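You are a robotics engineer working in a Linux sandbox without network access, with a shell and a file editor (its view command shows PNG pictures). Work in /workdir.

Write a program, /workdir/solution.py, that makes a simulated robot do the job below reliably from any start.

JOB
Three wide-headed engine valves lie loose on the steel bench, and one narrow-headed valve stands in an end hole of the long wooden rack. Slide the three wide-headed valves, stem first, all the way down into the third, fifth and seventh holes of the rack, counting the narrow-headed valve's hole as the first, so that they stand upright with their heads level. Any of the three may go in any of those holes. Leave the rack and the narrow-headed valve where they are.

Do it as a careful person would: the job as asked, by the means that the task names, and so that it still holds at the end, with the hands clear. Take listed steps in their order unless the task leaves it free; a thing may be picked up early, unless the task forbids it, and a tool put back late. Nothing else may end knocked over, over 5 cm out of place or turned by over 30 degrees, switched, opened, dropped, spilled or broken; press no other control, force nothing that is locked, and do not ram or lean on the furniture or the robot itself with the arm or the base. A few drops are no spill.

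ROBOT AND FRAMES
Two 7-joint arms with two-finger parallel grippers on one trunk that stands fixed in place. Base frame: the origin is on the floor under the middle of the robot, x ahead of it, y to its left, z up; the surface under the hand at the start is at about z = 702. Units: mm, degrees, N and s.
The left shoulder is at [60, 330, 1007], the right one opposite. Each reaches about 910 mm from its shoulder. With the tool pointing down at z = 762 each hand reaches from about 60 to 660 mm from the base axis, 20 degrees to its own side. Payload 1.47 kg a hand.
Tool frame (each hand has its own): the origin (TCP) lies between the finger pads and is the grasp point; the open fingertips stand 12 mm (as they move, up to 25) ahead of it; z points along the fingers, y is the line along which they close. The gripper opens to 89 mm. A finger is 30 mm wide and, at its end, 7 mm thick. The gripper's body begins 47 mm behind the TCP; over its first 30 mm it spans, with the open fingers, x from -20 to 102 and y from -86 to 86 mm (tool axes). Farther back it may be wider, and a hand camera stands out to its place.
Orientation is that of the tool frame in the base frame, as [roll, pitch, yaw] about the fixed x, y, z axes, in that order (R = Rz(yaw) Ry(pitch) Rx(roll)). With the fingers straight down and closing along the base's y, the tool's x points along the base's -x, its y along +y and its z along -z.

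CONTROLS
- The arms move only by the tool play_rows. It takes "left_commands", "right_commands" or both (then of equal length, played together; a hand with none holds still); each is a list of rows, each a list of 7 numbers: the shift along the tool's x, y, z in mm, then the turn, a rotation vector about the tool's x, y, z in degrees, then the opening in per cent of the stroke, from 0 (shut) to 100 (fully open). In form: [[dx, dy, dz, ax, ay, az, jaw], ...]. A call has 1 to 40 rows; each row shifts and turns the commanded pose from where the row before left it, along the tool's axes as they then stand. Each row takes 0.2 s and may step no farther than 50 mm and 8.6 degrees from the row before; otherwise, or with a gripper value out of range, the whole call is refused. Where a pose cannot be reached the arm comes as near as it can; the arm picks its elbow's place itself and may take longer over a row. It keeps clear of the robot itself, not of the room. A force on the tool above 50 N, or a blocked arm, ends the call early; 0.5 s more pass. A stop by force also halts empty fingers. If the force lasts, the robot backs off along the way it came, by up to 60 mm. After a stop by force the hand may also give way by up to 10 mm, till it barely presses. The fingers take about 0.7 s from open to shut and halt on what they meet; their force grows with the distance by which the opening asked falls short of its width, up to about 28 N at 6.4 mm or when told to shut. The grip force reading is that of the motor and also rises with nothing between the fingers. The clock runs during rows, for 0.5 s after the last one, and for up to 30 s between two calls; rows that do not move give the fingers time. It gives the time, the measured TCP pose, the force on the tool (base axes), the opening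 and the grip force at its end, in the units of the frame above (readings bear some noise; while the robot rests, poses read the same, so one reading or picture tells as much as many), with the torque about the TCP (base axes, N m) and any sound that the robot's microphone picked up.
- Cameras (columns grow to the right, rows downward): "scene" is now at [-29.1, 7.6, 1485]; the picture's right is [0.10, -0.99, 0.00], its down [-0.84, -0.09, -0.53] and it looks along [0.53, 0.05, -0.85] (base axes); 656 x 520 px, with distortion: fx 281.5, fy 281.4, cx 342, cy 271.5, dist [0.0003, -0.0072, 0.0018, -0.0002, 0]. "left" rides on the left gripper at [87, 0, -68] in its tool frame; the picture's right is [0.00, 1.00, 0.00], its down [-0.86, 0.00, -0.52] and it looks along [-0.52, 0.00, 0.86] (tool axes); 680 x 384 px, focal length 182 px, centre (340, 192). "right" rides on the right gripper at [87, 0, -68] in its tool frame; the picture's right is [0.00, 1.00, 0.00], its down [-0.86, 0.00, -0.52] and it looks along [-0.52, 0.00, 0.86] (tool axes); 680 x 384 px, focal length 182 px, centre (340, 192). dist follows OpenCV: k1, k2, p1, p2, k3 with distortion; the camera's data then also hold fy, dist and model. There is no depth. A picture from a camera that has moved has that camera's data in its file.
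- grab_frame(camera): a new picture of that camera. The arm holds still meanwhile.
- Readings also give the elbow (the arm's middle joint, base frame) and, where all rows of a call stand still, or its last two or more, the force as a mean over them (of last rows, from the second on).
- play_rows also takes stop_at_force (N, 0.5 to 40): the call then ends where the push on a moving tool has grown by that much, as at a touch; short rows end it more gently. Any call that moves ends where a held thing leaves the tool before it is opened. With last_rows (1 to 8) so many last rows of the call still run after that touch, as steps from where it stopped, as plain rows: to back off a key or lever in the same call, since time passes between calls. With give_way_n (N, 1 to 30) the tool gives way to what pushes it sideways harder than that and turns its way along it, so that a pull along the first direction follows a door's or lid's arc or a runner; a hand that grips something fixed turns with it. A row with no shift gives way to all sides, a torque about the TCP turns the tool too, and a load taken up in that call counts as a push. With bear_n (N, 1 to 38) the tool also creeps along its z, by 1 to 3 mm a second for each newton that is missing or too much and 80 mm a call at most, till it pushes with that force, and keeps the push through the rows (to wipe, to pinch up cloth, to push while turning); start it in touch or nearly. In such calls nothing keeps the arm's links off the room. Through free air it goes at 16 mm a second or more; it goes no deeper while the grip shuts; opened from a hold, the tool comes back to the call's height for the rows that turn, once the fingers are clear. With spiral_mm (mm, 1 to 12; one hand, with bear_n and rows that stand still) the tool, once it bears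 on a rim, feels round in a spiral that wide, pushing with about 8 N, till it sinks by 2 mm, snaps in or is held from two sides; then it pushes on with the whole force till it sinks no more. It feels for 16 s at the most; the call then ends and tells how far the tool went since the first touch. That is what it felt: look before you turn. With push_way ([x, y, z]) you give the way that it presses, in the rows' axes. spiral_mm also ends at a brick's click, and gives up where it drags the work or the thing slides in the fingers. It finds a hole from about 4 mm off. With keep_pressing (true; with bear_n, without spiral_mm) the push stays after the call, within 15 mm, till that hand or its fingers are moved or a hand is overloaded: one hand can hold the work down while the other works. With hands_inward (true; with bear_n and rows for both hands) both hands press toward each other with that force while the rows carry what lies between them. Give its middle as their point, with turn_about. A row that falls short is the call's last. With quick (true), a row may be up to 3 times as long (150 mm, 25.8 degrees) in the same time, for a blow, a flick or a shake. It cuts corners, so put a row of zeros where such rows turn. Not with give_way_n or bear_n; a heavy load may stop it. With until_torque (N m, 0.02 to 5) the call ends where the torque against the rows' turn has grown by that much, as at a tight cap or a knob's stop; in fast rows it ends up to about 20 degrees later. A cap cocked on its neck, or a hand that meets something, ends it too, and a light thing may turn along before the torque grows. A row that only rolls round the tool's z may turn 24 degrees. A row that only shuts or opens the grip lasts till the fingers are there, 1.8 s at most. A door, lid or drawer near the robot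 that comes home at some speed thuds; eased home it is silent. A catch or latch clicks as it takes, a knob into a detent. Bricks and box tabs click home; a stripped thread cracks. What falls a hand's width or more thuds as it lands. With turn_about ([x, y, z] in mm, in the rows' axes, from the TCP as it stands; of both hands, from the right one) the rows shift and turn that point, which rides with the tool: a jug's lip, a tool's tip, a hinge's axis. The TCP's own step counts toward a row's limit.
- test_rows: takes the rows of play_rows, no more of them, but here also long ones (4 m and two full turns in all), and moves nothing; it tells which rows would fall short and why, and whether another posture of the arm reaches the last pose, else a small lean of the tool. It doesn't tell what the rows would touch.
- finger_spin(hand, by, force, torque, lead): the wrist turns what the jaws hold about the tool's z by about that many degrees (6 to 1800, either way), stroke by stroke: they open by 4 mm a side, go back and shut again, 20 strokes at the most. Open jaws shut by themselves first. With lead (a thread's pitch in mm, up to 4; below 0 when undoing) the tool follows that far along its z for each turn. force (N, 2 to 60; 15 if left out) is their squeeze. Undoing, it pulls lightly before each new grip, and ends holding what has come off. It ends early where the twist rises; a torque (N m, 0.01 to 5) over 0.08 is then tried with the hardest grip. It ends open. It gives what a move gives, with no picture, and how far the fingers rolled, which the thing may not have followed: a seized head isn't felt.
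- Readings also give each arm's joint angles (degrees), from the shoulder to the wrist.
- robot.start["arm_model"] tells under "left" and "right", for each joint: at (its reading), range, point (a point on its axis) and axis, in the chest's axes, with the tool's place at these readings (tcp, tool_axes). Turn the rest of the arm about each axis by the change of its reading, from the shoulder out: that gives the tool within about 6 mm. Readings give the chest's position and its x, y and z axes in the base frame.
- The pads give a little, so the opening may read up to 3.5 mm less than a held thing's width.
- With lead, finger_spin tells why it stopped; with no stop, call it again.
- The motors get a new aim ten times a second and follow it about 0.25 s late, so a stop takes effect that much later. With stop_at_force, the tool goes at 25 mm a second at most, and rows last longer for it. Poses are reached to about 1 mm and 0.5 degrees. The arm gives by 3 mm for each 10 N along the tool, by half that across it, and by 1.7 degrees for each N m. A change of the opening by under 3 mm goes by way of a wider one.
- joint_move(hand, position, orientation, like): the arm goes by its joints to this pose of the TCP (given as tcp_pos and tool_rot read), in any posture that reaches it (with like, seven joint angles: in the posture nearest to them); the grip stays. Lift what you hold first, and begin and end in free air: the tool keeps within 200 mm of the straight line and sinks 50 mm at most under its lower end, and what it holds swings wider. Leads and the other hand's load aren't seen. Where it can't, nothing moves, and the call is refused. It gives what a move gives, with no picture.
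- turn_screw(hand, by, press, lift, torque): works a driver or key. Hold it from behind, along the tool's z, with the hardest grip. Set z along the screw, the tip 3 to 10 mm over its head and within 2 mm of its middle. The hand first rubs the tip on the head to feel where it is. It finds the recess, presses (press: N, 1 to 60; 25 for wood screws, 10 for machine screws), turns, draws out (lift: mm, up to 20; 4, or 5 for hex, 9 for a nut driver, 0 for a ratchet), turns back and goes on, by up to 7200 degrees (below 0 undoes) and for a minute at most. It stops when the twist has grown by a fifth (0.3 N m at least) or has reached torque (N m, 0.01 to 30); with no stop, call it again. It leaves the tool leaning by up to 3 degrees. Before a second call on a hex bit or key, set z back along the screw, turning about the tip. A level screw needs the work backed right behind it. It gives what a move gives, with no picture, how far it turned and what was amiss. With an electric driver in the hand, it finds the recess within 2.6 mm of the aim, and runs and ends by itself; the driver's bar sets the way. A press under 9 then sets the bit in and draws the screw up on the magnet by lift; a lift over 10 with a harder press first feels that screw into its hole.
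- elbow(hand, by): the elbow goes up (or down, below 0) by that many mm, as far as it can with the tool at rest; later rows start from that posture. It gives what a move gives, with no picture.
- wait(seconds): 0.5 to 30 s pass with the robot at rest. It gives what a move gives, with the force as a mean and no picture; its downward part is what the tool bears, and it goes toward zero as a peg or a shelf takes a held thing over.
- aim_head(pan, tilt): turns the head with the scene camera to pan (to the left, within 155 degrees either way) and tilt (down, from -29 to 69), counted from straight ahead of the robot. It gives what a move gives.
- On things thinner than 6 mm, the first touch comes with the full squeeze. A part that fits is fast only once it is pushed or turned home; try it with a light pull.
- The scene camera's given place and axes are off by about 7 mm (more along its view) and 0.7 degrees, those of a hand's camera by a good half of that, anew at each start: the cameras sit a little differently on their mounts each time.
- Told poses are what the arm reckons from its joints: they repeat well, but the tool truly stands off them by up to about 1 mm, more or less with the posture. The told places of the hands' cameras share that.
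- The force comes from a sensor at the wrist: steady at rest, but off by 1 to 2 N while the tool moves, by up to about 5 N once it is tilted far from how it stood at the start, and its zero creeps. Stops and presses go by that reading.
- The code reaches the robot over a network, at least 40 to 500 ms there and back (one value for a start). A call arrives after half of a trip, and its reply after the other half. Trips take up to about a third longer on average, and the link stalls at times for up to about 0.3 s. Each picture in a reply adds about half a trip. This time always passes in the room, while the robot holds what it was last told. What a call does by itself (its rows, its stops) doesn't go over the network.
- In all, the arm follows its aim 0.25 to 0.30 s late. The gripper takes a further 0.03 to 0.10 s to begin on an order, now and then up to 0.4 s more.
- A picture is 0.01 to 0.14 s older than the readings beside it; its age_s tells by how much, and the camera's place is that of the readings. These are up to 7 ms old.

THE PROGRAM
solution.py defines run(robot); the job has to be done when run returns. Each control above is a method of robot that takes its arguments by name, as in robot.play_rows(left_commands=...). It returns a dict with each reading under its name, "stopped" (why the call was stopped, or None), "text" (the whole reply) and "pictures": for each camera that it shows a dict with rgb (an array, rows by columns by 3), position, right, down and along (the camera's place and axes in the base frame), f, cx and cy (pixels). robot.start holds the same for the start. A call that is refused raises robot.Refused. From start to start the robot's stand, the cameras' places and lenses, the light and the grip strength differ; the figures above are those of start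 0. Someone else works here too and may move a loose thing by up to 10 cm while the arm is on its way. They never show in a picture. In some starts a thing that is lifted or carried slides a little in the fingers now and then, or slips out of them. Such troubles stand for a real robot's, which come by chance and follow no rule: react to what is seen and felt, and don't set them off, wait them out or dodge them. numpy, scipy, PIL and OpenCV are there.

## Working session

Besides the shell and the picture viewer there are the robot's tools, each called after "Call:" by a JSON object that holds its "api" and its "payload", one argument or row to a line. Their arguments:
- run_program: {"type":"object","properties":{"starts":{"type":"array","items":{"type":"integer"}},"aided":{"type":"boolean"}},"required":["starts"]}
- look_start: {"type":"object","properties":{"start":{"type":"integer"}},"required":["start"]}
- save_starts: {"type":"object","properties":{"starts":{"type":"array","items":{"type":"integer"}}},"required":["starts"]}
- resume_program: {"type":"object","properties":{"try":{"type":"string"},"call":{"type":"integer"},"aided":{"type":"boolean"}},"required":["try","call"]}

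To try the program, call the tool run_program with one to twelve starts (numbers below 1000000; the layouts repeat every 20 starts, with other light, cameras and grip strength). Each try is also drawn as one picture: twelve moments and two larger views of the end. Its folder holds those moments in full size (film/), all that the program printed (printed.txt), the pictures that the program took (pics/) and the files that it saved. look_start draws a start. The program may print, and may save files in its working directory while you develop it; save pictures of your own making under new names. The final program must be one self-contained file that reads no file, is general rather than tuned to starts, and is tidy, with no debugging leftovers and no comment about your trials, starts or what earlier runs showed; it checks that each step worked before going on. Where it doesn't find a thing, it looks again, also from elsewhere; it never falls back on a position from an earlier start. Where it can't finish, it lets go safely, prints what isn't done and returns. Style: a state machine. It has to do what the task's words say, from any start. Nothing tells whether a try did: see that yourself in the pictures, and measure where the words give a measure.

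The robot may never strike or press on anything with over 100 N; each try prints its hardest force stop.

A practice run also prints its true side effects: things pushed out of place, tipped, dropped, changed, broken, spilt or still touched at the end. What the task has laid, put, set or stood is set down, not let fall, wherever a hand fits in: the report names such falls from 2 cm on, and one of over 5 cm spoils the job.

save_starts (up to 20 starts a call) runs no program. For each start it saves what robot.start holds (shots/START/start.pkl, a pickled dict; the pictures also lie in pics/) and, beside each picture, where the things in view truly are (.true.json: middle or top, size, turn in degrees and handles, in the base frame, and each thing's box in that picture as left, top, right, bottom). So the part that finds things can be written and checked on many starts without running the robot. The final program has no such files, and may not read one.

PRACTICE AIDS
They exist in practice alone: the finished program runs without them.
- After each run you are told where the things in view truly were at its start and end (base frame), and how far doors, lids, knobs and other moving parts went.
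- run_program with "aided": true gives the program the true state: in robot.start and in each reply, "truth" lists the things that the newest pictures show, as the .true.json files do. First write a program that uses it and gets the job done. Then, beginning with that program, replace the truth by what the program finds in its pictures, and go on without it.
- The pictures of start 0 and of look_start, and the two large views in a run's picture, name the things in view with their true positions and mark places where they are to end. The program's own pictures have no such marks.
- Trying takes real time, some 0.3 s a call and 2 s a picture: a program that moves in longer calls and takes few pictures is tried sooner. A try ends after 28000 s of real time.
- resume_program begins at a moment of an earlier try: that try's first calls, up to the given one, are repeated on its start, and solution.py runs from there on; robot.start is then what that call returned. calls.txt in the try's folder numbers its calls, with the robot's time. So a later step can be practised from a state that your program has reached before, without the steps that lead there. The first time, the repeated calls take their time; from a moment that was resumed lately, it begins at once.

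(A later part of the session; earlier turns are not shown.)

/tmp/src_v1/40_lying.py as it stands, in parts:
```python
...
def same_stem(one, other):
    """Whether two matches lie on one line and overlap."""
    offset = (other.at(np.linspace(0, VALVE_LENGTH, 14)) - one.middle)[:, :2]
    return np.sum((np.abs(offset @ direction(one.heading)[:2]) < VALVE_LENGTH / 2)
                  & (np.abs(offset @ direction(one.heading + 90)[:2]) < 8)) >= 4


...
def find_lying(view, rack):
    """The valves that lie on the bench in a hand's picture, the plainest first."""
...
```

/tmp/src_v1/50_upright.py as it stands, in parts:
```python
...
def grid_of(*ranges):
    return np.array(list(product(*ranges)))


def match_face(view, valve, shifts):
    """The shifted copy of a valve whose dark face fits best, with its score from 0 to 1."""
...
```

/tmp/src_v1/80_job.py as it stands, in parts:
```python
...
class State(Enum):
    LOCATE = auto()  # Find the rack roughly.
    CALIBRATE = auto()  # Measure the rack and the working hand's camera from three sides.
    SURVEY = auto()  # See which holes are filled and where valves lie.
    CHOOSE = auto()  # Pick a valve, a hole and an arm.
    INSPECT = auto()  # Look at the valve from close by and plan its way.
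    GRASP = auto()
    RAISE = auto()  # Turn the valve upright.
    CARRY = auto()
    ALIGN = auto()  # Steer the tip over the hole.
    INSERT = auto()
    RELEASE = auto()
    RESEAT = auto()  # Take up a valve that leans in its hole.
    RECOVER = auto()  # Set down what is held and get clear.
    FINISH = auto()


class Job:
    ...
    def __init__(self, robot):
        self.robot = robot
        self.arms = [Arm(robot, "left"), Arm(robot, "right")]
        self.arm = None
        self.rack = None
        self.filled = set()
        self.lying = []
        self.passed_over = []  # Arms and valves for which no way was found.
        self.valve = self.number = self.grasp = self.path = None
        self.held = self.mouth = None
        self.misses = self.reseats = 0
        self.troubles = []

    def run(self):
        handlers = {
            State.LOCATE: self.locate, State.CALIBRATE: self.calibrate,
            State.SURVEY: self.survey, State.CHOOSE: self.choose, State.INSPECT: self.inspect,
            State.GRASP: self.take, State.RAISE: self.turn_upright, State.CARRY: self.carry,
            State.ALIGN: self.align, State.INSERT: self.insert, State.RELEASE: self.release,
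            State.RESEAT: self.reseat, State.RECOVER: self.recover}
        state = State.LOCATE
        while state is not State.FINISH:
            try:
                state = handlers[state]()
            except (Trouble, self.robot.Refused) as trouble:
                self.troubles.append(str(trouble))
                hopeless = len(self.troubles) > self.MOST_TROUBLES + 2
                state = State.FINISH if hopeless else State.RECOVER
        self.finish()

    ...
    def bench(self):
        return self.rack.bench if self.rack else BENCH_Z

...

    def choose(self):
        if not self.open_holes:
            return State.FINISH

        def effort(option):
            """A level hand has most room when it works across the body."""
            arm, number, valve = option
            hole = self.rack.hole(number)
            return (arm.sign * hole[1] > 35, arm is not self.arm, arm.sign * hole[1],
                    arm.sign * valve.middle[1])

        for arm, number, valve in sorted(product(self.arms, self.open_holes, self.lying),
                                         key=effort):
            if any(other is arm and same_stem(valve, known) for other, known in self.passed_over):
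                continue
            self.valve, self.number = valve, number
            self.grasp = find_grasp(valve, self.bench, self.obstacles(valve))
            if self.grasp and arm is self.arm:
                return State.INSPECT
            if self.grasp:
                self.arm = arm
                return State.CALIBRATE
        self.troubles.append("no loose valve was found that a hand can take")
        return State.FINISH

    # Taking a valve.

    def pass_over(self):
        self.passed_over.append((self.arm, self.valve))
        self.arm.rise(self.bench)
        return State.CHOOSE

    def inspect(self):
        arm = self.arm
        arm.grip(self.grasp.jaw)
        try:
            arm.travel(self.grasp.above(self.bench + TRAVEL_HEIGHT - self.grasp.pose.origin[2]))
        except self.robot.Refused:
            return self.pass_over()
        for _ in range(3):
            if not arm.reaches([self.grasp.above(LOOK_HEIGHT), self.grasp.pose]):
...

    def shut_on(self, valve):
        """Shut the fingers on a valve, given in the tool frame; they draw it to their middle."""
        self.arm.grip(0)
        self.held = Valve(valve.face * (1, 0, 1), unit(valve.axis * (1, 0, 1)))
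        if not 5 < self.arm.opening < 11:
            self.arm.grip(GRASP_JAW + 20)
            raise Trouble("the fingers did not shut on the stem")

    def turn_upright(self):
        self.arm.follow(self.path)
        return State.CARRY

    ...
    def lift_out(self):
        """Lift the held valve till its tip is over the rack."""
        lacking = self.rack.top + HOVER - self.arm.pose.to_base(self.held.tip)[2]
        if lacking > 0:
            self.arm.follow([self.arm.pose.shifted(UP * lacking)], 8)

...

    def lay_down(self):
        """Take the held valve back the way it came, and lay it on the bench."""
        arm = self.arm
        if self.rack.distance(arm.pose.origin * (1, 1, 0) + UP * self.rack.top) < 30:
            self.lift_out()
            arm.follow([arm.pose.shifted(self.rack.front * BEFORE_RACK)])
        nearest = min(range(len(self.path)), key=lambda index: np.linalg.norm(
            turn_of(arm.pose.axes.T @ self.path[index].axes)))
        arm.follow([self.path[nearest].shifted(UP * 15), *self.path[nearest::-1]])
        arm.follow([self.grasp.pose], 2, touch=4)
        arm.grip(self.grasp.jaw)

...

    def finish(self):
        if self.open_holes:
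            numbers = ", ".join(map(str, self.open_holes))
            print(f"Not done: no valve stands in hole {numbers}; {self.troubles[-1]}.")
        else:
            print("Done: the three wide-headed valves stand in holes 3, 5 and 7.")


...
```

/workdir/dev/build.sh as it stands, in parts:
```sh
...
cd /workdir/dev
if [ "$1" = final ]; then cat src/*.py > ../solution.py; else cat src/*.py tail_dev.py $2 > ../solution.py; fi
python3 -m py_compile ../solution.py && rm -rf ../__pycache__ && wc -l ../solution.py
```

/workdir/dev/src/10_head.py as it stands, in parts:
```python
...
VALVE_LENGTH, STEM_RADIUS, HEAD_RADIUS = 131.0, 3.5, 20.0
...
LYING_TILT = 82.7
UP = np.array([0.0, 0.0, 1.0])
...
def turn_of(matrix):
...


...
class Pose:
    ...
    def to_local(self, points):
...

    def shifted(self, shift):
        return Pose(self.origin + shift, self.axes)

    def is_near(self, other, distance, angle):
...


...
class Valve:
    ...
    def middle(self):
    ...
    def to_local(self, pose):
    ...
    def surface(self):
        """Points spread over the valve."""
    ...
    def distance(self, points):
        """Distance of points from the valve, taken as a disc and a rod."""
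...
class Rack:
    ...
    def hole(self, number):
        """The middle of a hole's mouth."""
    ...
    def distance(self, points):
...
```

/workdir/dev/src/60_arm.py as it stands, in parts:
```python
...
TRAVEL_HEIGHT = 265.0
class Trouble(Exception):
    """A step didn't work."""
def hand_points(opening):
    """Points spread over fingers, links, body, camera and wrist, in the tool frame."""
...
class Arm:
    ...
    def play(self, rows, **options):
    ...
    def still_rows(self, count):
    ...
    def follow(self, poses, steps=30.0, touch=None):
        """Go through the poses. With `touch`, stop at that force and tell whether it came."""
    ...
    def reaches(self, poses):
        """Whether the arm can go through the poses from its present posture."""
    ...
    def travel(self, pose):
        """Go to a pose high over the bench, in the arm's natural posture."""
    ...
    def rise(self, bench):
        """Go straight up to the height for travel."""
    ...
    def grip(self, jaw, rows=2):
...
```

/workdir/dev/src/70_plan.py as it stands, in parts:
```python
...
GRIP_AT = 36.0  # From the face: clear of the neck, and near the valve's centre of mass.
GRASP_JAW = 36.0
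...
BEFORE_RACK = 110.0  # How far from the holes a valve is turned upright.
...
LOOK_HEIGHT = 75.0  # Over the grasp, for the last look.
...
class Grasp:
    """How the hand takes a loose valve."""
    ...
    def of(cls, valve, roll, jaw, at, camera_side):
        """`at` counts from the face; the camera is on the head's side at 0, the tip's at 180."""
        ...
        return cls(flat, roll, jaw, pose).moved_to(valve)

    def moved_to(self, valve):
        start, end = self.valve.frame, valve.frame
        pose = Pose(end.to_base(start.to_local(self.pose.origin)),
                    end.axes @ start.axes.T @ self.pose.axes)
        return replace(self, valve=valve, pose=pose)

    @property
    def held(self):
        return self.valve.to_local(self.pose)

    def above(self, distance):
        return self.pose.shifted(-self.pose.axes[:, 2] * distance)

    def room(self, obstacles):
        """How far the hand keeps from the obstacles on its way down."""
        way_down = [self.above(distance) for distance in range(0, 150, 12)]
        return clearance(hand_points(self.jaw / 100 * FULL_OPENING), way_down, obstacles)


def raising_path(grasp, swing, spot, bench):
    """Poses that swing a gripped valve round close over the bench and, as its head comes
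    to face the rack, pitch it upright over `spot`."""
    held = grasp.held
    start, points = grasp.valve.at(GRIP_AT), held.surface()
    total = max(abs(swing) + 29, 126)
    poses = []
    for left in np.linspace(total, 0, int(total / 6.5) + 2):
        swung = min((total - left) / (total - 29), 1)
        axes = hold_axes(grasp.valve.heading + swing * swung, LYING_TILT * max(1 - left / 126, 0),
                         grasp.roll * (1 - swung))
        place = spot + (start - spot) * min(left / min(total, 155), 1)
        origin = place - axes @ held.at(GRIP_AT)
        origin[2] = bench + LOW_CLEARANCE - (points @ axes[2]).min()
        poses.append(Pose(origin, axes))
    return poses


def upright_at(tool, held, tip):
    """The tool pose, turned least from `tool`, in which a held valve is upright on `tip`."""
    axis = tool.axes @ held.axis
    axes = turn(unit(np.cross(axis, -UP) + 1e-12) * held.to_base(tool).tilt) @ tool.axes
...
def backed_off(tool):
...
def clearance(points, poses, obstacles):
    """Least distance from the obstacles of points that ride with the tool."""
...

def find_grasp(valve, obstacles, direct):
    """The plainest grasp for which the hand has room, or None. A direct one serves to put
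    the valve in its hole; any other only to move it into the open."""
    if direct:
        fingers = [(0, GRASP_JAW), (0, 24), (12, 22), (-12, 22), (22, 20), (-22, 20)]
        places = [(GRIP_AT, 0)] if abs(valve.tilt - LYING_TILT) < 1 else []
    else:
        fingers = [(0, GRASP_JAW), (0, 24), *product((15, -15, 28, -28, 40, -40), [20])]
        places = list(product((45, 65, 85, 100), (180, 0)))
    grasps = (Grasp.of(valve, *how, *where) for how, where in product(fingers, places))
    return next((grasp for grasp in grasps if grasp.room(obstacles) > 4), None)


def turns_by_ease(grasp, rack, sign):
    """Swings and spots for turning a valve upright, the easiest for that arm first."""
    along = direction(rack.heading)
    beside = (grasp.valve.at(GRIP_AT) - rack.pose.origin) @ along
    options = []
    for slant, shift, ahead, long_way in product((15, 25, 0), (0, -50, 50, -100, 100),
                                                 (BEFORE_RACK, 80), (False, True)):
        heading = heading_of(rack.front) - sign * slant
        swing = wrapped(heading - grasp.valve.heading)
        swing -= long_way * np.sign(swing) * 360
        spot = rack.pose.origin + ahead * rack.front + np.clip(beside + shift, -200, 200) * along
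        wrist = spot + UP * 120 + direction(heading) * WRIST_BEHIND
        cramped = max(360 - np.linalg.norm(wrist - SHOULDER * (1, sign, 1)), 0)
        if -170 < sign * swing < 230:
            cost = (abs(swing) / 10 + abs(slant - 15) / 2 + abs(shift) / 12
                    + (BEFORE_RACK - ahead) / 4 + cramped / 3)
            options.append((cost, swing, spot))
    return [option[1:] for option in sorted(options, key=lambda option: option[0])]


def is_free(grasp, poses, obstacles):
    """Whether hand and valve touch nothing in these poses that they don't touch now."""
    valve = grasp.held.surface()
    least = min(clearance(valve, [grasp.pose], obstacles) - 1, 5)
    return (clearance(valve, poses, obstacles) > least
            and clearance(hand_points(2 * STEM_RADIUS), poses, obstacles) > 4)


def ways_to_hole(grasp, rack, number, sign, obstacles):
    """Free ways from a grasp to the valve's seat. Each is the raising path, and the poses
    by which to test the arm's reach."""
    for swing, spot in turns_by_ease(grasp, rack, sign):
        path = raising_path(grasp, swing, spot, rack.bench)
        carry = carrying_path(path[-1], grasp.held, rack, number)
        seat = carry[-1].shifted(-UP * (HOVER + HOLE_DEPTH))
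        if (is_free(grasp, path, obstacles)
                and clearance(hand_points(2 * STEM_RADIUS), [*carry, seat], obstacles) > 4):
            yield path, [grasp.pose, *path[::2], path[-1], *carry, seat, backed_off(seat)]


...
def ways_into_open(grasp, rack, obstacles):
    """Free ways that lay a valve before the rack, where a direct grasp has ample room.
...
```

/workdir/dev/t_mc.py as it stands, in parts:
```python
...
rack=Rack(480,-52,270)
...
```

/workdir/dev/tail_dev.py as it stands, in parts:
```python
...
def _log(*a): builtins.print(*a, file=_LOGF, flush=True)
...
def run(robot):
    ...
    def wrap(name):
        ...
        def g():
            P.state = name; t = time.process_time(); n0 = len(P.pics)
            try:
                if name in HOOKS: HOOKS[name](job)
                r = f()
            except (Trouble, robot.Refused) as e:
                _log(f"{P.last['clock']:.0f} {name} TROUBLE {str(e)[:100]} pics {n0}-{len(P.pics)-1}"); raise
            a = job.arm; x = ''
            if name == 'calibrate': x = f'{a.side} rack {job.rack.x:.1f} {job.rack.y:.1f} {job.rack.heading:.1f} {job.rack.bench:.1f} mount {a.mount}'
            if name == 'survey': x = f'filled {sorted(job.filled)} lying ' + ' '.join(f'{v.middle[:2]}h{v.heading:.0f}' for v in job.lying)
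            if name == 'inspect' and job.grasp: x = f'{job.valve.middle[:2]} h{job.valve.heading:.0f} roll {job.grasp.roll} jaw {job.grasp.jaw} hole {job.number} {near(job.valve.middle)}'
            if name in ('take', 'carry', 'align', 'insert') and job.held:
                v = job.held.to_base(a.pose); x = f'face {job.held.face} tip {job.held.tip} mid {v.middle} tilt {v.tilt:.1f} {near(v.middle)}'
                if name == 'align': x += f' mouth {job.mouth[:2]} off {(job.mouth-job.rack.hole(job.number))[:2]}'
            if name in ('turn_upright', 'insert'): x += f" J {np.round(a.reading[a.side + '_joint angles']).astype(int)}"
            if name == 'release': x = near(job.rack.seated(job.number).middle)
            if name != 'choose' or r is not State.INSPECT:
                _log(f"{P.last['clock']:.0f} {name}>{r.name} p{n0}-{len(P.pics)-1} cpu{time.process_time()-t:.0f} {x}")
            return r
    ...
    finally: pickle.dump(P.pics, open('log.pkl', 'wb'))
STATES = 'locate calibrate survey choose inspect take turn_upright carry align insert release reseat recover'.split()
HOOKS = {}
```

```bash
cd /workdir/dev; python3 - <<'E'
p='src/70_plan.py'; s=open(p).read()
a=s.index('def find_grasp'); b=s.index('def turns_by_ease')
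s=s[:a]+'''def find_grasp(valve, obstacles, direct):
    """The plainest grasp for which the hand has room, or None. A direct one serves to put
    the valve in its hole; any other only to move it into the open."""
    if direct:
        fingers = [(0, GRASP_JAW), (0, 24), (12, 22), (-12, 22), (22, 20), (-22, 20)]
        places = [(GRIP_AT, 0)] if abs(valve.tilt - LYING_TILT) < 1 else []
    else:
        fingers = [(0, GRASP_JAW), (0, 24), *product((15, -15, 28, -28, 40, -40), [19])]
        places = list(product((50, 68, 32, 85, 100), (180, 0)))
    best, most_room = None, 4 if direct else 0
    for how, where in product(fingers, places):
        grasp = Grasp.of(valve, *how, *where)
        room = grasp.room(obstacles)
        if room > 4:
            return grasp
        if room > most_room:
            best, most_room = grasp, room
    return best


'''+s[b:]
s=s.replace('''    """Whether hand and valve touch nothing in these poses that they don't touch now."""
    valve = grasp.held.surface()
    least = min(clearance(valve, [grasp.pose], obstacles) - 1, 5)
    return (clearance(valve, poses, obstacles) > least
            and clearance(hand_points(2 * STEM_RADIUS), poses, obstacles) > 4)
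''','''    """Whether valve and hand keep clear in these poses, or as clear as in the grasp."""
    return all(clearance(points, poses, obstacles)
               > min(clearance(points, [grasp.pose], obstacles) - 1, 4)
               for points in (grasp.held.surface(), hand_points(2 * STEM_RADIUS)))
''')
s=s.replace('''        if (is_free(grasp, path, obstacles)
                and clearance(hand_points(2 * STEM_RADIUS), [*carry, seat], obstacles) > 4):''','''        if (is_free(grasp, path, obstacles)
                and clearance(hand_points(2 * STEM_RADIUS), [*carry, seat], obstacles) > 4):''')
open(p,'w').write(s)

p='src/80_job.py'; s=open(p).read()
s=s.replace('''    GRASP = auto()
''','''    GRASP = auto()
    MOVE = auto()  # Lay a valve that is hard to get at in the open.
''')
s=s.replace('''        self.passed_over = []  # Arms and valves for which no way was found.
''','''        self.passed_over = []  # Arms, kinds of grasp and valves for which no way was found.
        self.direct = True
''')
s=s.replace('''            State.GRASP: self.take, State.RAISE: self.turn_upright, State.CARRY: self.carry,
            State.ALIGN: self.align, State.INSERT: self.insert, State.RELEASE: self.release,
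            State.RESEAT: self.reseat, State.RECOVER: self.recover}''','''            State.GRASP: self.take, State.MOVE: self.move_into_open,
            State.RAISE: self.turn_upright, State.CARRY: self.carry, State.ALIGN: self.align,
            State.INSERT: self.insert, State.RELEASE: self.release, State.RESEAT: self.reseat,
            State.RECOVER: self.recover}''')
a=s.index('    def choose(self):'); b=s.index('    def shut_on(self')
s=s[:a]+'''    def choose(self):
        if not self.open_holes:
            return State.FINISH

        def effort(option):
            """A level hand has most room when it works across the body."""
            direct, arm, number, valve = option
            aside = arm.sign * self.rack.hole(number)[1]
            return (not direct, direct and aside > 0, arm is not self.arm, aside,
                    arm.sign * valve.middle[1])

        options = product((True, False), self.arms, self.open_holes, self.lying)
        for direct, arm, number, valve in sorted(options, key=effort):
            if any(how == (arm, direct) and same_stem(valve, known)
                   for how, known in self.passed_over):
                continue
            self.direct, self.valve, self.number = direct, valve, number
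            self.grasp = find_grasp(valve, self.obstacles(valve), direct)
            if self.grasp and arm is self.arm:
                return State.INSPECT
            if self.grasp:
                self.arm = arm
                return State.CALIBRATE
        self.passed_over = []
        self.vain_searches += 1
        raise Trouble("no loose valve was found that a hand can take")

    # Taking a valve.

    def pass_over(self):
        self.passed_over.append(((self.arm, self.direct), self.valve))
        self.arm.rise(self.bench)
        return State.CHOOSE

    def inspect(self):
        arm = self.arm
        arm.grip(self.grasp.jaw)
        look = self.grasp.above(LOOK_HEIGHT)
        try:
            arm.travel(look.shifted(UP * (self.bench + TRAVEL_HEIGHT - look.origin[2])))
        except self.robot.Refused:
            return self.pass_over()
        for _ in range(3):
            if not arm.reaches([self.grasp.above(LOOK_HEIGHT), self.grasp.pose]):
                return self.pass_over()
            arm.follow([self.grasp.above(LOOK_HEIGHT)], 35)
            seen = [valve for valve in find_lying(arm.look(), self.rack)
                    if np.linalg.norm(valve.middle - self.valve.middle) < 30
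                    and valve.axis @ self.valve.axis > 0.9]
            if not seen:
                raise Trouble("the valve is no longer where it was seen")
            self.lying = [seen[0] if valve is self.valve else valve for valve in self.lying]
            self.valve = seen[0]
            self.grasp = find_grasp(self.valve, self.obstacles(self.valve), self.direct)
            if self.grasp is None:
                return self.pass_over()
            if arm.pose.is_near(self.grasp.above(LOOK_HEIGHT), 10, 8):
                break
        obstacles = self.obstacles(self.valve)
        ways = (ways_to_hole(self.grasp, self.rack, self.number, arm.sign, obstacles)
                if self.direct else ways_into_open(self.grasp, self.rack, obstacles))
        self.path = next((path for path, test in islice(ways, 16) if arm.reaches(test)), None)
        return State.GRASP if self.path else self.pass_over()

    def take(self):
        arm, grasp, valve = self.arm, self.grasp, self.valve
        arm.jaw = grasp.jaw
        arm.follow([grasp.above(45)])
        if arm.follow([grasp.above(6), grasp.pose], [5, 2], touch=4):
            if not arm.pose.is_near(grasp.pose, 7, 4):
                raise Trouble("the fingers met something on their way down")
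            arm.follow([arm.pose.shifted(UP * 3.5)])
        if self.direct:
            shifts = grid_of(np.arange(-8, 8.1), np.arange(-8, 8.1), np.arange(-3, 3.1))
            score, valve = match_face(arm.look(), valve, shifts @ grasp.pose.axes.T)
            if score < 0.45:
                raise Trouble("the valve is not between the fingers")
        self.shut_on(valve.to_local(arm.pose))
        self.misses = self.reseats = 0
        self.lying = [other for other in self.lying if other is not self.valve]
        return State.RAISE if self.direct else State.MOVE

'''+s[b:]
s=s.replace('''    def turn_upright(self):''','''    def set_down(self, pose):
        """Lower the held valve onto the bench, open the fingers and lift them clear."""
        arm = self.arm
        arm.follow([pose], 2, touch=4)
        arm.grip(self.grasp.jaw)
        arm.follow([arm.pose.shifted(-arm.pose.axes[:, 2] * 45)], 15)

    def move_into_open(self):
        self.arm.follow(self.path[:-1])
        self.set_down(self.path[-1])
        raise Trouble("a valve lay where it could not be taken up for its hole")

    def turn_upright(self):''')
a=s.index('    def lay_down(self):'); b=s.index('    def finish(self):')
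s=s[:a]+'''    @property
    def over_rack(self):
        place = np.append(self.arm.pose.origin[:2], self.rack.top)
        return self.rack.distance(place) < 30

    def lay_down(self):
        """Take the held valve back the way it came, and lay it on the bench."""
        arm = self.arm
        if self.direct and self.over_rack:
            self.lift_out()
            arm.follow([arm.pose.shifted(self.rack.front * BEFORE_RACK)])
        nearest = np.argmin([np.linalg.norm(turn_of(arm.pose.axes.T @ pose.axes))
                             + np.linalg.norm(arm.pose.origin - pose.origin) / 10
                             for pose in self.path])
        arm.follow([self.path[nearest].shifted(UP * 15), *self.path[nearest::-1]])
        self.set_down(self.grasp.pose)

    def recover(self):
        arm = self.arm
        if arm:
            if arm.holds:
                self.lay_down()
            elif self.held and arm.pose.axes[2, 0] > 0.9 and self.over_rack:
                arm.grip(GRASP_JAW)  # Level fingers would catch the head of a valve in its hole.
                arm.follow([backed_off(arm.pose)], 15)
            self.held = None
            arm.rise(self.bench)
        if len(self.troubles) > self.MOST_TROUBLES or self.vain_searches > 2:
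            return State.FINISH
        if self.rack is None:
            return State.LOCATE
        return State.CALIBRATE if arm.mount is None else State.SURVEY

'''+s[b:]
s=s.replace("self.misses = self.reseats = 0\n        self.troubles","self.misses = self.reseats = self.vain_searches = 0\n        self.troubles")
open(p,'w').write(s)
p='tail_dev.py'; s=open(p).read()
s=s.replace("take turn_upright","take move_into_open turn_upright").replace("roll {job.grasp.roll}","t{job.valve.tilt:.0f} {'direct' if job.direct else 'INDIRECT'} roll {job.grasp.roll}")
s=s.replace("f'{v.middle[:2]}h{v.heading:.0f}'","f'{v.middle[:2]}h{v.heading:.0f}'+(f't{v.tilt:.0f}' if abs(v.tilt-82.7)>1 else '')")
open(p,'w').write(s)
E
cat > x_drop.py <<'E'

# ---- stress: let the valve go late in the turn
import random
_rng = random.Random()
_drops = [0]
def _turn(self):
    if _drops[0] < N_DROPS:
        _drops[0] += 1
        k = len(self.path) - _rng.randint(1, 8)
        self.arm.follow(self.path[:k])
        arm = self.arm
        rows = arm.rows(self.path[k:], 30, 8.4)
        rows = [r[:6] + [16] for r in (rows + arm.still_rows(4))[:4]]
        arm.play(rows); arm.jaw = 0; arm.play(arm.still_rows(5))
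        vs = [(t['centre'], t['tilt']) for t in (self.robot.truth or []) if t['name'] == 'inlet valve' and t['centre'][2] < 772]
        _log('   INDUCED at', len(self.path) - k, 'from the end; opening', arm.opening)
        if not arm.holds: raise Trouble('induced')
    self.arm.follow(self.path)
    return State.CARRY
Job.turn_upright = _turn
Job.MOST_TROUBLES = 40
N_DROPS = 7
E
./build.sh dev x_drop.py;  OMP_NUM_THREADS=1 timeout 550 python3 t_mc.py
```

```text
1514 ../solution.py
Counter({'direct': 373, 'moved': 27})
direct 0.03342879127077752 0.5884151449999999 Counter({0: 309, 12: 25, -12: 21, 22: 9, -22: 9})
moved 0.7364530424444443 1.998388767 Counter({0: 22, 40: 2, 28: 2, 15: 1})
```

Call:
{"api": "run_program", "payload": {
  "starts": [1,3,6],
  "aided": true
}}

```text
start 1: the program ran to its end; ended at 524 s after 263 calls; force stops 0; side effects: none; picture: runs/011_start1/film.png
truly, at the start (base frame, mm): inlet valve middle [404.0, 167.0, 714.0], turned -64.0 degrees; rack hole 3 top [530.0, 120.0, 710.0], turned 180.0 degrees; inlet valve middle [404.0, 47.0, 714.0], turned -64.0 degrees; rack hole 5 top [530.0, 24.0, 710.0], turned 180.0 degrees; inlet valve middle [404.0, -73.0, 714.0], turned -64.0 degrees; rack hole 7 top [530.0, -72.0, 710.0], turned 180.0 degrees; exhaust valve middle [530.0, 216.0, 775.0], turned 180.0 degrees; wooden valve rack middle [530.0, 48.0, 727.0], turned 180.0 degrees; cream rag middle [802.0, -121.0, 838.0], its own corners [[813.0, -70.0, 820.0], [744.0, -95.0, 843.0], [789.0, -161.0, 815.0], [851.0, -125.0, 834.0]], 53% lying open; cam bearing cap middle [618.0, 251.0, 713.0], turned -179.0 degrees; valve stem seal middle [584.0, 346.0, 712.0], turned 180.0 degrees; cam bearing cap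 middle [615.0, 293.0, 713.0], turned -178.0 degrees; cam bearing cap middle [613.0, 209.0, 713.0], turned 179.0 degrees; cam bearing cap middle [617.0, 167.0, 713.0], turned 179.0 degrees; valve stem seal middle [615.0, 346.0, 712.0], turned 180.0 degrees; valve stem seal middle [599.0, 370.0, 712.0], turned 180.0 degrees
truly, at the end (base frame, mm): inlet valve middle [531.0, 121.0, 775.0], turned 172.0 degrees; rack hole 3 top [530.0, 120.0, 710.0], turned -180.0 degrees; inlet valve middle [531.0, 22.0, 775.0], turned 169.0 degrees; rack hole 5 top [530.0, 24.0, 710.0], turned -180.0 degrees; inlet valve middle [531.0, -73.0, 775.0], turned -124.0 degrees; rack hole 7 top [530.0, -72.0, 710.0], turned -180.0 degrees; exhaust valve middle [530.0, 216.0, 775.0], turned -180.0 degrees; wooden valve rack middle [530.0, 48.0, 727.0], turned -180.0 degrees; cam bearing cap middle [615.0, 125.0, 713.0], turned 180.0 degrees; cam bearing cap middle [617.0, 167.0, 713.0], turned 179.0 degrees; cam bearing cap middle [613.0, 209.0, 713.0], turned 179.0 degrees; cam bearing cap middle [618.0, 251.0, 713.0], turned -179.0 degrees; cam bearing cap middle [615.0, 293.0, 713.0], turned -178.0 degrees; wire hook middle [610.0, -525.0, 704.0], turned -155.0 degrees; spring retainer middle [720.0, 192.0, 710.0], turned -180.0 degrees; valve stem seal middle [584.0, 346.0, 712.0], turned 180.0 degrees
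truly, parts that move: second valve guide slides from 0 (shut) to 1 (open) mm: 0 at the start, 0 to 0 on the way, 0 at the end; third valve guide slides from 0 (shut) to 1 (open) mm: 0 at the start, 0 to 0 on the way, 0 at the end; fourth valve guide slides from 0 (shut) to 1 (open) mm: 0 at the start, 0 to 0 on the way, 0 at the end
Done: the three wide-headed valves stand in holes 3, 5 and 7.

start 3: the program ran to its end; ended at 1609 s after 829 calls; force stops 0; side effects: none; picture: runs/011_start3/film.png
truly, at the start (base frame, mm): inlet valve middle [354.0, 67.0, 714.0], turned -64.0 degrees; rack hole 3 top [480.0, 20.0, 710.0], turned 180.0 degrees; inlet valve middle [354.0, -53.0, 714.0], turned -64.0 degrees; rack hole 5 top [480.0, -76.0, 710.0], turned 180.0 degrees; inlet valve middle [354.0, -173.0, 714.0], turned -64.0 degrees; rack hole 7 top [480.0, -172.0, 710.0], turned 180.0 degrees; exhaust valve middle [480.0, 116.0, 775.0], turned 180.0 degrees; cam bearing cap middle [563.0, 109.0, 713.0], turned 179.0 degrees; cam bearing cap middle [567.0, 67.0, 713.0], turned 179.0 degrees; cam bearing cap middle [568.0, 151.0, 713.0], turned -179.0 degrees; cam bearing cap middle [565.0, 25.0, 713.0], turned 180.0 degrees; cam bearing cap middle [565.0, 193.0, 713.0], turned -178.0 degrees; valve stem seal middle [534.0, 246.0, 712.0], turned 180.0 degrees; wooden valve rack middle [480.0, -52.0, 727.0], turned 180.0 degrees; valve stem seal middle [565.0, 246.0, 712.0], turned 180.0 degrees; spring retainer middle [670.0, 92.0, 710.0], turned 180.0 degrees
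truly, at the end (base frame, mm): inlet valve middle [274.0, 134.0, 714.0], turned 3.0 degrees; rack hole 3 top [480.0, 20.0, 710.0], turned 180.0 degrees; inlet valve middle [416.0, -69.0, 738.0], turned 100.0 degrees; rack hole 5 top [480.0, -76.0, 710.0], turned 180.0 degrees; inlet valve middle [258.0, -215.0, 714.0], turned 179.0 degrees; rack hole 7 top [480.0, -172.0, 710.0], turned 180.0 degrees; wire brush middle [530.0, 475.0, 722.0], turned -90.0 degrees; valve stem seal middle [534.0, 294.0, 712.0], turned 180.0 degrees; paint brush middle [600.0, 480.0, 710.0], turned -88.0 degrees; valve stem seal middle [565.0, 294.0, 712.0], turned 180.0 degrees; valve stem seal middle [549.0, 270.0, 712.0], turned 180.0 degrees; valve stem seal middle [534.0, 246.0, 712.0], turned 180.0 degrees; valve stem seal middle [596.0, 294.0, 712.0], turned 180.0 degrees; seal tray middle [565.0, 270.0, 709.0], turned 180.0 degrees; valve stem seal middle [581.0, 270.0, 712.0], turned 180.0 degrees; exhaust valve middle [480.0, 116.0, 775.0], turned 180.0 degrees
truly, parts that move: fourth valve guide slides from 0 (shut) to 1 (open) mm: 0 at the start, 0 to 0 on the way, 0 at the end; fifth valve guide slides from 0 (shut) to 1 (open) mm: 0 at the start, 0 to 0 on the way, 0 at the end; third valve guide slides from 0 (shut) to 1 (open) mm: 0 at the start, 0 to 0 on the way, 0 at the end; sixth valve guide slides from 0 (shut) to 1 (open) mm: 0 at the start, 0 to 0 on the way, 0 at the end; second valve guide slides from 0 (shut) to 1 (open) mm: 0 at the start, 0 to 0 on the way, 0 at the end; seventh valve guide slides from 0 (shut) to 1 (open) mm: 0 at the start, 0 to 0 on the way, 0 at the end
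Not done: no valve stands in hole 3, 5, 7; the valve is no longer where it was seen.

start 6: the program ran to its end; ended at 1725 s after 830 calls; force stops 0; side effects: valve on the floor; picture: runs/011_start6/film.png
truly, at the start (base frame, mm): inlet valve middle [354.0, 67.0, 714.0], turned -64.0 degrees; rack hole 3 top [480.0, 20.0, 710.0], turned 180.0 degrees; inlet valve middle [354.0, -53.0, 714.0], turned -64.0 degrees; rack hole 5 top [480.0, -76.0, 710.0], turned 180.0 degrees; inlet valve middle [354.0, -173.0, 714.0], turned -64.0 degrees; rack hole 7 top [480.0, -172.0, 710.0], turned 180.0 degrees; exhaust valve middle [480.0, 116.0, 775.0], turned 180.0 degrees; cam bearing cap middle [567.0, 67.0, 713.0], turned 179.0 degrees; cam bearing cap middle [563.0, 109.0, 713.0], turned 179.0 degrees; cam bearing cap middle [565.0, 25.0, 713.0], turned 180.0 degrees; cam bearing cap middle [568.0, 151.0, 713.0], turned -179.0 degrees; wooden valve rack middle [480.0, -52.0, 727.0], turned 180.0 degrees; cam bearing cap middle [565.0, 193.0, 713.0], turned -178.0 degrees; spring retainer middle [670.0, 92.0, 710.0], turned 180.0 degrees; valve stem seal middle [534.0, 246.0, 712.0], turned 180.0 degrees; spring retainer middle [668.0, 137.0, 710.0], turned 180.0 degrees
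truly, at the end (base frame, mm): inlet valve middle [336.0, 58.0, 714.0], turned 127.0 degrees; rack hole 3 top [480.0, 20.0, 710.0], turned 180.0 degrees; rack hole 5 top [480.0, -76.0, 710.0], turned 180.0 degrees; inlet valve middle [393.0, -76.0, 738.0], turned 108.0 degrees; rack hole 7 top [480.0, -172.0, 710.0], turned 180.0 degrees; wooden valve rack middle [480.0, -52.0, 727.0], turned 180.0 degrees; exhaust valve middle [480.0, 116.0, 775.0], turned 180.0 degrees; cam bearing cap middle [565.0, 25.0, 713.0], turned 180.0 degrees; cam bearing cap middle [567.0, 67.0, 713.0], turned 179.0 degrees; cam bearing cap middle [563.0, 109.0, 713.0], turned 179.0 degrees; cam bearing cap middle [568.0, 151.0, 713.0], turned -179.0 degrees; cream rag middle [752.0, -221.0, 838.0], its own corners [[763.0, -170.0, 820.0], [694.0, -195.0, 843.0], [739.0, -261.0, 815.0], [801.0, -225.0, 834.0]], 53% lying open; wire hook middle [560.0, -625.0, 704.0], turned -155.0 degrees; spring retainer middle [670.0, 92.0, 710.0], turned 180.0 degrees; cam bearing cap middle [565.0, 193.0, 713.0], turned -178.0 degrees; spring retainer middle [668.0, 137.0, 710.0], turned 180.0 degrees
truly, parts that move: fourth valve guide slides from 0 (shut) to 1 (open) mm: 0 at the start, 0 to 0 on the way, 0 at the end; fifth valve guide slides from 0 (shut) to 1 (open) mm: 0 at the start, 0 to 0 on the way, 0 at the end
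Not done: no valve stands in hole 3, 5, 7; the valve is no longer where it was seen.
```

```bash
cd /workdir; for s in 1 3 6; do echo == $s; grep -v 'test:' runs/011_start$s/log.txt | grep -E 'INDUCED|survey|inspect|TROUBLE|REFUSED|Traceback' | grep -v 'induced' | cut -c1-150 | head -48; done
```

```text
== 1
16 survey>CHOOSE p4-4 cpu3 filled [] lying [405.5  47.5]h2 [406.  167.8]h2 [405.3 -73.1]h3
28 inspect>GRASP p5-5 cpu2 [403.3 168.3] h2 t83 direct roll 0 jaw 36.0 hole 3 true [404.0, 167.0, 714.0] t83
   INDUCED at 4 from the end; opening 7.6
124 survey>CHOOSE p21-21 cpu3 filled [3] lying [405.4  47.2]h2 [405.9 -71.3]h3
136 inspect>GRASP p22-22 cpu2 [403.4  48.2] h2 t83 direct roll 0 jaw 36.0 hole 5 true [404.0, 47.0, 714.0] t83
   INDUCED at 2 from the end; opening 7.6
200 survey>CHOOSE p31-31 cpu3 filled [3, 5] lying [405.6 -72.1]h4
225 survey>CHOOSE p35-35 cpu3 filled [3, 5] lying [404.7 -72.1]h3
237 inspect>GRASP p36-36 cpu2 [403.3 -72.6] h2 t83 direct roll 0 jaw 36.0 hole 7 true [404.0, -73.0, 714.0] t83
   INDUCED at 3 from the end; opening 7.6
272 turn_upright TROUBLE the arm fell short of its aim pics 38-37
293 survey>CHOOSE p38-38 cpu3 filled [3, 5] lying [409.4 -69.6]h2
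305 inspect>GRASP p39-39 cpu2 [407.7 -70.7] h0 t83 direct roll 0 jaw 36.0 hole 7 true [409.0, -71.0, 714.0] t83
   INDUCED at 6 from the end; opening 0.0
330 survey>CHOOSE p41-41 cpu3 filled [3, 5] lying [402.7 -55.3]h156
340 inspect>GRASP p42-42 cpu2 [400.6 -57.8] h157 t83 direct roll 0 jaw 36.0 hole 7 true [400.0, -56.0, 714.0] t83
   INDUCED at 4 from the end; opening 7.6
365 turn_upright TROUBLE the arm fell short of its aim pics 44-43
380 survey>CHOOSE p44-44 cpu3 filled [3, 5] lying [397.5 -57.6]h155
390 inspect>GRASP p45-45 cpu2 [395.5 -59.7] h157 t83 direct roll 0 jaw 36.0 hole 7 true [395.0, -58.0, 714.0] t83
   INDUCED at 2 from the end; opening 7.2
420 turn_upright TROUBLE the arm fell short of its aim pics 47-46
440 survey>CHOOSE p47-47 cpu3 filled [3, 5] lying [392.7 -58. ]h155
449 inspect>GRASP p48-48 cpu2 [390.6 -61.4] h157 t83 direct roll 0 jaw 36.0 hole 7 true [390.0, -59.0, 714.0] t83
   INDUCED at 7 from the end; opening 0.0
472 survey>CHOOSE p50-50 cpu3 filled [3, 5] lying [ 327.4 -130.3]h93
482 inspect>GRASP p51-51 cpu2 [ 325.8 -131.8] h94 t83 direct roll 0 jaw 36.0 hole 7 true [327.0, -130.0, 714.0] t83
524 survey>CHOOSE p59-59 cpu0 filled [3, 5, 7] lying 
== 3
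24 survey>CHOOSE p4-4 cpu2 filled [] lying [355.  -53.8]h2 [356.1  66.1]h2 [ 355.4 -172.7]h3
35 inspect>GRASP p5-5 cpu2 [ 352.5 -174.3] h2 t83 direct roll 0 jaw 36.0 hole 7 true [354.0, -173.0, 714.0] t83
   INDUCED at 7 from the end; opening 0.0
74 survey>CHOOSE p7-9 cpu6 filled [] lying [355.2 -53.3]h3 [355.5  66.3]h2 [ 252.3 -215.8]h89
84 inspect TROUBLE the valve is no longer where it was seen pics 10-10
106 survey>CHOOSE p11-13 cpu7 filled [] lying [355.2 -53.9]h2 [356.3  66.4]h2 [ 251.7 -223.1]h85
114 inspect TROUBLE the valve is no longer where it was seen pics 14-14
122 survey>CHOOSE p15-15 cpu3 filled [] lying [355.4 -54.6]h2 [355.4  65.6]h2 [ 255.3 -215.8]h85
131 inspect TROUBLE the valve is no longer where it was seen pics 16-16
138 survey>CHOOSE p17-17 cpu2 filled [] lying [354.7 -53.8]h2 [355.8  66.1]h2 [ 254.7 -214.6]h87
146 inspect TROUBLE the valve is no longer where it was seen pics 18-18
153 survey>CHOOSE p19-19 cpu3 filled [] lying [354.9 -53.6]h2 [355.7  65.8]h2 [ 255.5 -215.2]h84
162 inspect TROUBLE the valve is no longer where it was seen pics 20-20
169 survey>CHOOSE p21-21 cpu2 filled [] lying [354.6 -53.8]h3 [355.9  66.3]h2 [ 254.5 -215.7]h84
178 inspect TROUBLE the valve is no longer where it was seen pics 22-22
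185 survey>CHOOSE p23-23 cpu2 filled [] lying [355.  -53.3]h2 [355.7  66.2]h1 [ 254.9 -214.7]h86
194 inspect TROUBLE the valve is no longer where it was seen pics 24-24
201 survey>CHOOSE p25-25 cpu2 filled [] lying [355.  -53.8]h2 [356.2  65.9]h2 [ 256.1 -214.8]h86
210 inspect TROUBLE the valve is no longer where it was seen pics 26-26
217 survey>CHOOSE p27-27 cpu2 filled [] lying [354.7 -54.3]h2 [355.4  66.3]h2 [ 255.9 -213.8]h87
226 inspect TROUBLE the valve is no longer where it was seen pics 28-28
   REFUSED joint_move it found no way there; nothing moved
261 survey>CHOOSE p29-33 cpu10 filled [] lying [355.4 -53.6]h2 [355.   66.8]h1
269 inspect>GRASP p34-34 cpu2 [353.1 -54.5] h2 t83 direct roll 0 jaw 36.0 hole 7 true [354.0, -53.0, 714.0] t83
   INDUCED at 5 from the end; opening 7.6
304 turn_upright TROUBLE the arm fell short of its aim pics 36-35
324 survey>CHOOSE p36-36 cpu2 filled [] lying [358.4 -53.2]h1 [355.8  66.3]h2 [ 255.6 -216. ]h85
333 inspect TROUBLE the valve is no longer where it was seen pics 37-37
340 survey>CHOOSE p38-38 cpu3 filled [] lying [357.6 -52.6]h1 [355.8  65.7]h2 [ 254.9 -214.9]h86
349 inspect TROUBLE the valve is no longer where it was seen pics 39-39
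356 survey>CHOOSE p40-40 cpu3 filled [] lying [357.9 -53.5]h1 [356.   65.9]h2 [ 256.  -214.6]h85
365 inspect TROUBLE the valve is no longer where it was seen pics 41-41
372 survey>CHOOSE p42-42 cpu2 filled [] lying [358.1 -52.4]h2 [356.1  65.8]h2 [ 255.6 -213.5]h86
380 inspect TROUBLE the valve is no longer where it was seen pics 43-43
387 survey>CHOOSE p44-44 cpu2 filled [] lying [357.6 -52.8]h1 [356.4  66.1]h2 [ 254.4 -215.3]h86
396 inspect TROUBLE the valve is no longer where it was seen pics 45-45
416 survey>CHOOSE p46-48 cpu7 filled [] lying [357.9 -52.9]h1 [355.7  65.8]h2 [ 255.  -216.5]h86
425 inspect TROUBLE the valve is no longer where it was seen pics 49-49
432 survey>CHOOSE p50-50 cpu2 filled [] lying [357.3 -52.7]h1 [356.2  66.2]h3 [ 254.6 -213.5]h86
441 inspect TROUBLE the valve is no longer where it was seen pics 51-51
461 survey>CHOOSE p52-54 cpu5 filled [] lying [358.3 -53.9]h1 [355.8  66.2]h2 [ 252.2 -217.9]h88
471 inspect TROUBLE the valve is no longer where it was seen pics 55-55
   REFUSED joint_move it found no way there; nothing moved
507 survey>CHOOSE p56-60 cpu11 filled [] lying [358.1 -53.2]h1 [356.1  66.2]h3
515 inspect>GRASP p61-61 cpu2 [356.8 -53.9] h0 t83 direct roll 0 jaw 36.0 hole 7 true [358.0, -53.0, 714.0] t83
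   INDUCED at 7 from the end; opening 0.0
539 survey>CHOOSE p63-63 cpu3 filled [] lying [338.5 -53.3]h146 [355.8  65.2]h3 [ 252.  -213.4]h89
549 inspect TROUBLE the valve is no longer where it was seen pics 64-64
== 6
18 survey>CHOOSE p4-4 cpu3 filled [] lying [354.9 -51.5]h2 [355.8  68.9]h3 [ 355.8 -171.7]h3
32 inspect>GRASP p5-5 cpu2 [ 353.5 -173.4] h2 t83 direct roll 0 jaw 36.0 hole 7 true [354.0, -173.0, 714.0] t83
   INDUCED at 7 from the end; opening 0.0
57 survey>CHOOSE p7-7 cpu4 filled [] lying [351.5 -97.3]h-162 [355.2  68.5]h3 [354.6 -51.2]h2
67 inspect>GRASP p8-8 cpu1 [350.1 -97.5] h-163 t83 direct roll 0 jaw 36.0 hole 7 true [349.0, -99.0, 714.0] t83
   INDUCED at 6 from the end; opening 0.0
90 survey>CHOOSE p10-10 cpu3 filled [] lying [355.8  68.8]h3 [356.  -50.8]h3 [382.7 -80.5]h-171
99 inspect TROUBLE the valve is no longer where it was seen pics 11-11
106 survey>CHOOSE p12-12 cpu3 filled [] lying [355.1  69.1]h2 [355.5 -50.4]h3 [382.5 -78.3]h-167
115 inspect TROUBLE the valve is no longer where it was seen pics 13-13
122 survey>CHOOSE p14-14 cpu4 filled [] lying [355.5  69.1]h3 [354.7 -50.6]h3 [382.3 -78.3]h-169
133 inspect TROUBLE the valve is no longer where it was seen pics 15-15
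139 survey>CHOOSE p16-16 cpu3 filled [] lying [356.   69.4]h3 [355.2 -51.4]h2 [381.6 -80. ]h-170
148 inspect TROUBLE the valve is no longer where it was seen pics 17-17
155 survey>CHOOSE p18-18 cpu3 filled [] lying [355.7  68.7]h2 [356.1 -51.2]h3 [382.6 -80.3]h-171
165 inspect TROUBLE the valve is no longer where it was seen pics 19-19
171 survey>CHOOSE p20-20 cpu3 filled [] lying [355.2  69.3]h2 [354.9 -51. ]h2 [382. -78.]h-168
184 inspect>GRASP p21-21 cpu2 [353.1 -53.5] h2 t83 direct roll 0 jaw 36.0 hole 7 true [354.0, -53.0, 714.0] t83
   INDUCED at 3 from the end; opening 7.2
216 turn_upright TROUBLE the arm fell short of its aim pics 23-22
237 survey>CHOOSE p23-23 cpu3 filled [] lying [355.6  69.1]h3 [357.1 -50.6]h2 [382.3 -81.3]h-173
247 inspect TROUBLE the valve is no longer where it was seen pics 24-24
   REFUSED joint_move it found no way there; nothing moved
286 survey>CHOOSE p25-29 cpu14 filled [] lying [356.   68.7]h3 [357.2 -51. ]h2
296 inspect>GRASP p30-30 cpu1 [357.3 -53.4] h1 t83 direct roll 0 jaw 36.0 hole 7 true [358.0, -53.0, 714.0] t83
   INDUCED at 8 from the end; opening 0.0
338 survey>CHOOSE p32-34 cpu9 filled [] lying [355.9  68.7]h3 [385.3 -77.3]h-173 [390.8 -97.6]h165
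348 inspect TROUBLE the valve is no longer where it was seen pics 35-35
381 survey>CHOOSE p36-39 cpu13 filled [] lying [355.1  69.1]h3 [385.7 -76.2]h-173 [ 201.1 -641.8]h-171
   REFUSED joint_move it found no way there; nothing moved
385 inspect>CHOOSE p40-39 cpu0 [ 201.1 -641.8] h-171 t83 direct roll 0 jaw 36.0 hole 7 true [393.0, -76.0, 738.0] t60
392 inspect TROUBLE the valve is no longer where it was seen pics 40-40
   REFUSED joint_move it found no way there; nothing moved
432 survey>CHOOSE p41-45 cpu15 filled [] lying [355.1  69.1]h2 [385.8 -77.3]h-174
445 inspect TROUBLE the valve is no longer where it was seen pics 46-46
474 survey>CHOOSE p47-50 cpu11 filled [] lying [355.4  69. ]h3 [384.9 -77.9]h-173 [389.7 -54.5]h-149
485 inspect TROUBLE the valve is no longer where it was seen pics 51-51
509 survey>CHOOSE p52-54 cpu8 filled [] lying [355.4  68.9]h3 [385.5 -76.5]h-175 [391.  -96.5]h165
518 inspect TROUBLE the valve is no longer where it was seen pics 55-55
551 survey>CHOOSE p56-59 cpu13 filled [] lying [356.4  68.5]h3 [385.2 -76.9]h-173 [390.5 -53.9]h-150
561 inspect TROUBLE the valve is no longer where it was seen pics 60-60
593 survey>CHOOSE p61-64 cpu13 filled [] lying [355.5  68.7]h2 [385.5 -77.3]h-173 [389.7 -54.7]h-151
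603 inspect TROUBLE the valve is no longer where it was seen pics 65-65
628 survey>CHOOSE p66-68 cpu10 filled [] lying [356.7  69.3]h3 [386.3 -76.6]h-173 [391.1 -97.2]h163
638 inspect TROUBLE the valve is no longer where it was seen pics 69-69
662 survey>CHOOSE p70-72 cpu9 filled [] lying [356.1  68.8]h3 [385.7 -76.2]h-174 [391.2 -97.4]h165
672 inspect TROUBLE the valve is no longer where it was seen pics 73-73
705 survey>CHOOSE p74-77 cpu15 filled [] lying [356.1  68.5]h3 [385.3 -75.6]h-172 [390.2 -54.6]h-150
```

```bash
cd /workdir; for s in 3 6; do echo == $s; grep -v 'test:' runs/011_start$s/log.txt | grep -A3 -E 'INDUCED' | grep -E 'INDUCED|survey' | cut -c1-150 ; done; echo; grep -A4 'left the tool' runs/0{08,10}_start*/log.txt | grep -E 'left the tool|survey' | sed 's/the held thing left the tool; the commanded pose is now th//' | cut -c1-190; cat dev/slips.py | head -30
```

```text
== 3
   INDUCED at 7 from the end; opening 0.0
74 survey>CHOOSE p7-9 cpu6 filled [] lying [355.2 -53.3]h3 [355.5  66.3]h2 [ 252.3 -215.8]h89
   INDUCED at 5 from the end; opening 7.6
   INDUCED at 7 from the end; opening 0.0
539 survey>CHOOSE p63-63 cpu3 filled [] lying [338.5 -53.3]h146 [355.8  65.2]h3 [ 252.  -213.4]h89
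   INDUCED at 6 from the end; opening 0.0
   INDUCED at 2 from the end; opening 7.6
   INDUCED at 6 from the end; opening 0.0
1170 survey>CHOOSE p134-139 cpu12 filled [] lying 
== 6
   INDUCED at 7 from the end; opening 0.0
57 survey>CHOOSE p7-7 cpu4 filled [] lying [351.5 -97.3]h-162 [355.2  68.5]h3 [354.6 -51.2]h2
   INDUCED at 6 from the end; opening 0.0
90 survey>CHOOSE p10-10 cpu3 filled [] lying [355.8  68.8]h3 [356.  -50.8]h3 [382.7 -80.5]h-171
   INDUCED at 3 from the end; opening 7.2
   INDUCED at 8 from the end; opening 0.0
338 survey>CHOOSE p32-34 cpu9 filled [] lying [355.9  68.7]h3 [385.3 -77.3]h-173 [390.8 -97.6]h165
   INDUCED at 7 from the end; opening 0.0
866 survey>CHOOSE p92-94 cpu10 filled [] lying [335.4  60.4]h-149 [384.2 -78.6]h-172 [388.1 -54.1]h-150

runs/008_start4/log.txt:   stop: stopped in row 18 (right hand):  [388.7, 43.5, 764.7] [-0.9, -0.5, 0.6]
runs/008_start4/log.txt-116 survey>CHOOSE p16-17 cpu6 filled [7] lying [405.2 165.2]h3 [396.3  17.3]h-67
runs/008_start4/log.txt:   stop: stopped in row 12 (right hand):  [379.5, 167.5, 747.1] [-0.1, -0.6, 2.0]
runs/008_start4/log.txt-224 survey>CHOOSE p29-32 cpu12 filled [5, 7] lying [400.7 151.1]h-39
runs/010_start7/log.txt:   stop: stopped in row 18 (left hand): e [390.3, -69.2, 773.5] [-0.9, 1.1, 1.5]
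runs/010_start7/log.txt-194 survey>CHOOSE p29-29 cpu4 filled [3, 5] lying [391.2 -38.1]h76
runs/010_start9/log.txt:   stop: stopped in row 23 (right hand):  [346.0, 62.0, 793.5] [0.3, -0.7, -0.1]
runs/010_start9/log.txt-200 survey>CHOOSE p29-29 cpu3 filled [5, 7] lying [385.2   9.8]h-133
import sys,re,numpy as np
for f in sys.argv[1:]:
    print('==',f); prev=np.zeros(3); pt=0
    for l in open(f):
        m=re.search(r'dxyz \[([^]]*)\]',l)
        if not m: print(l.strip()); prev=np.zeros(3); pt=0; continue
        v=np.array(m.group(1).split(),float); t=re.search(r'tilt (\d+) (\d+)',l); dt=int(t.group(1))-int(t.group(2))
        if np.linalg.norm(v-prev)>2.5 or abs(dt-pt)>2 or 'stopped' in l and 'low' not in l: print(re.sub(r'J \[[^]]*\]','',l).rstrip().replace('.0','')[:150])
        prev=v; pt=dt
```

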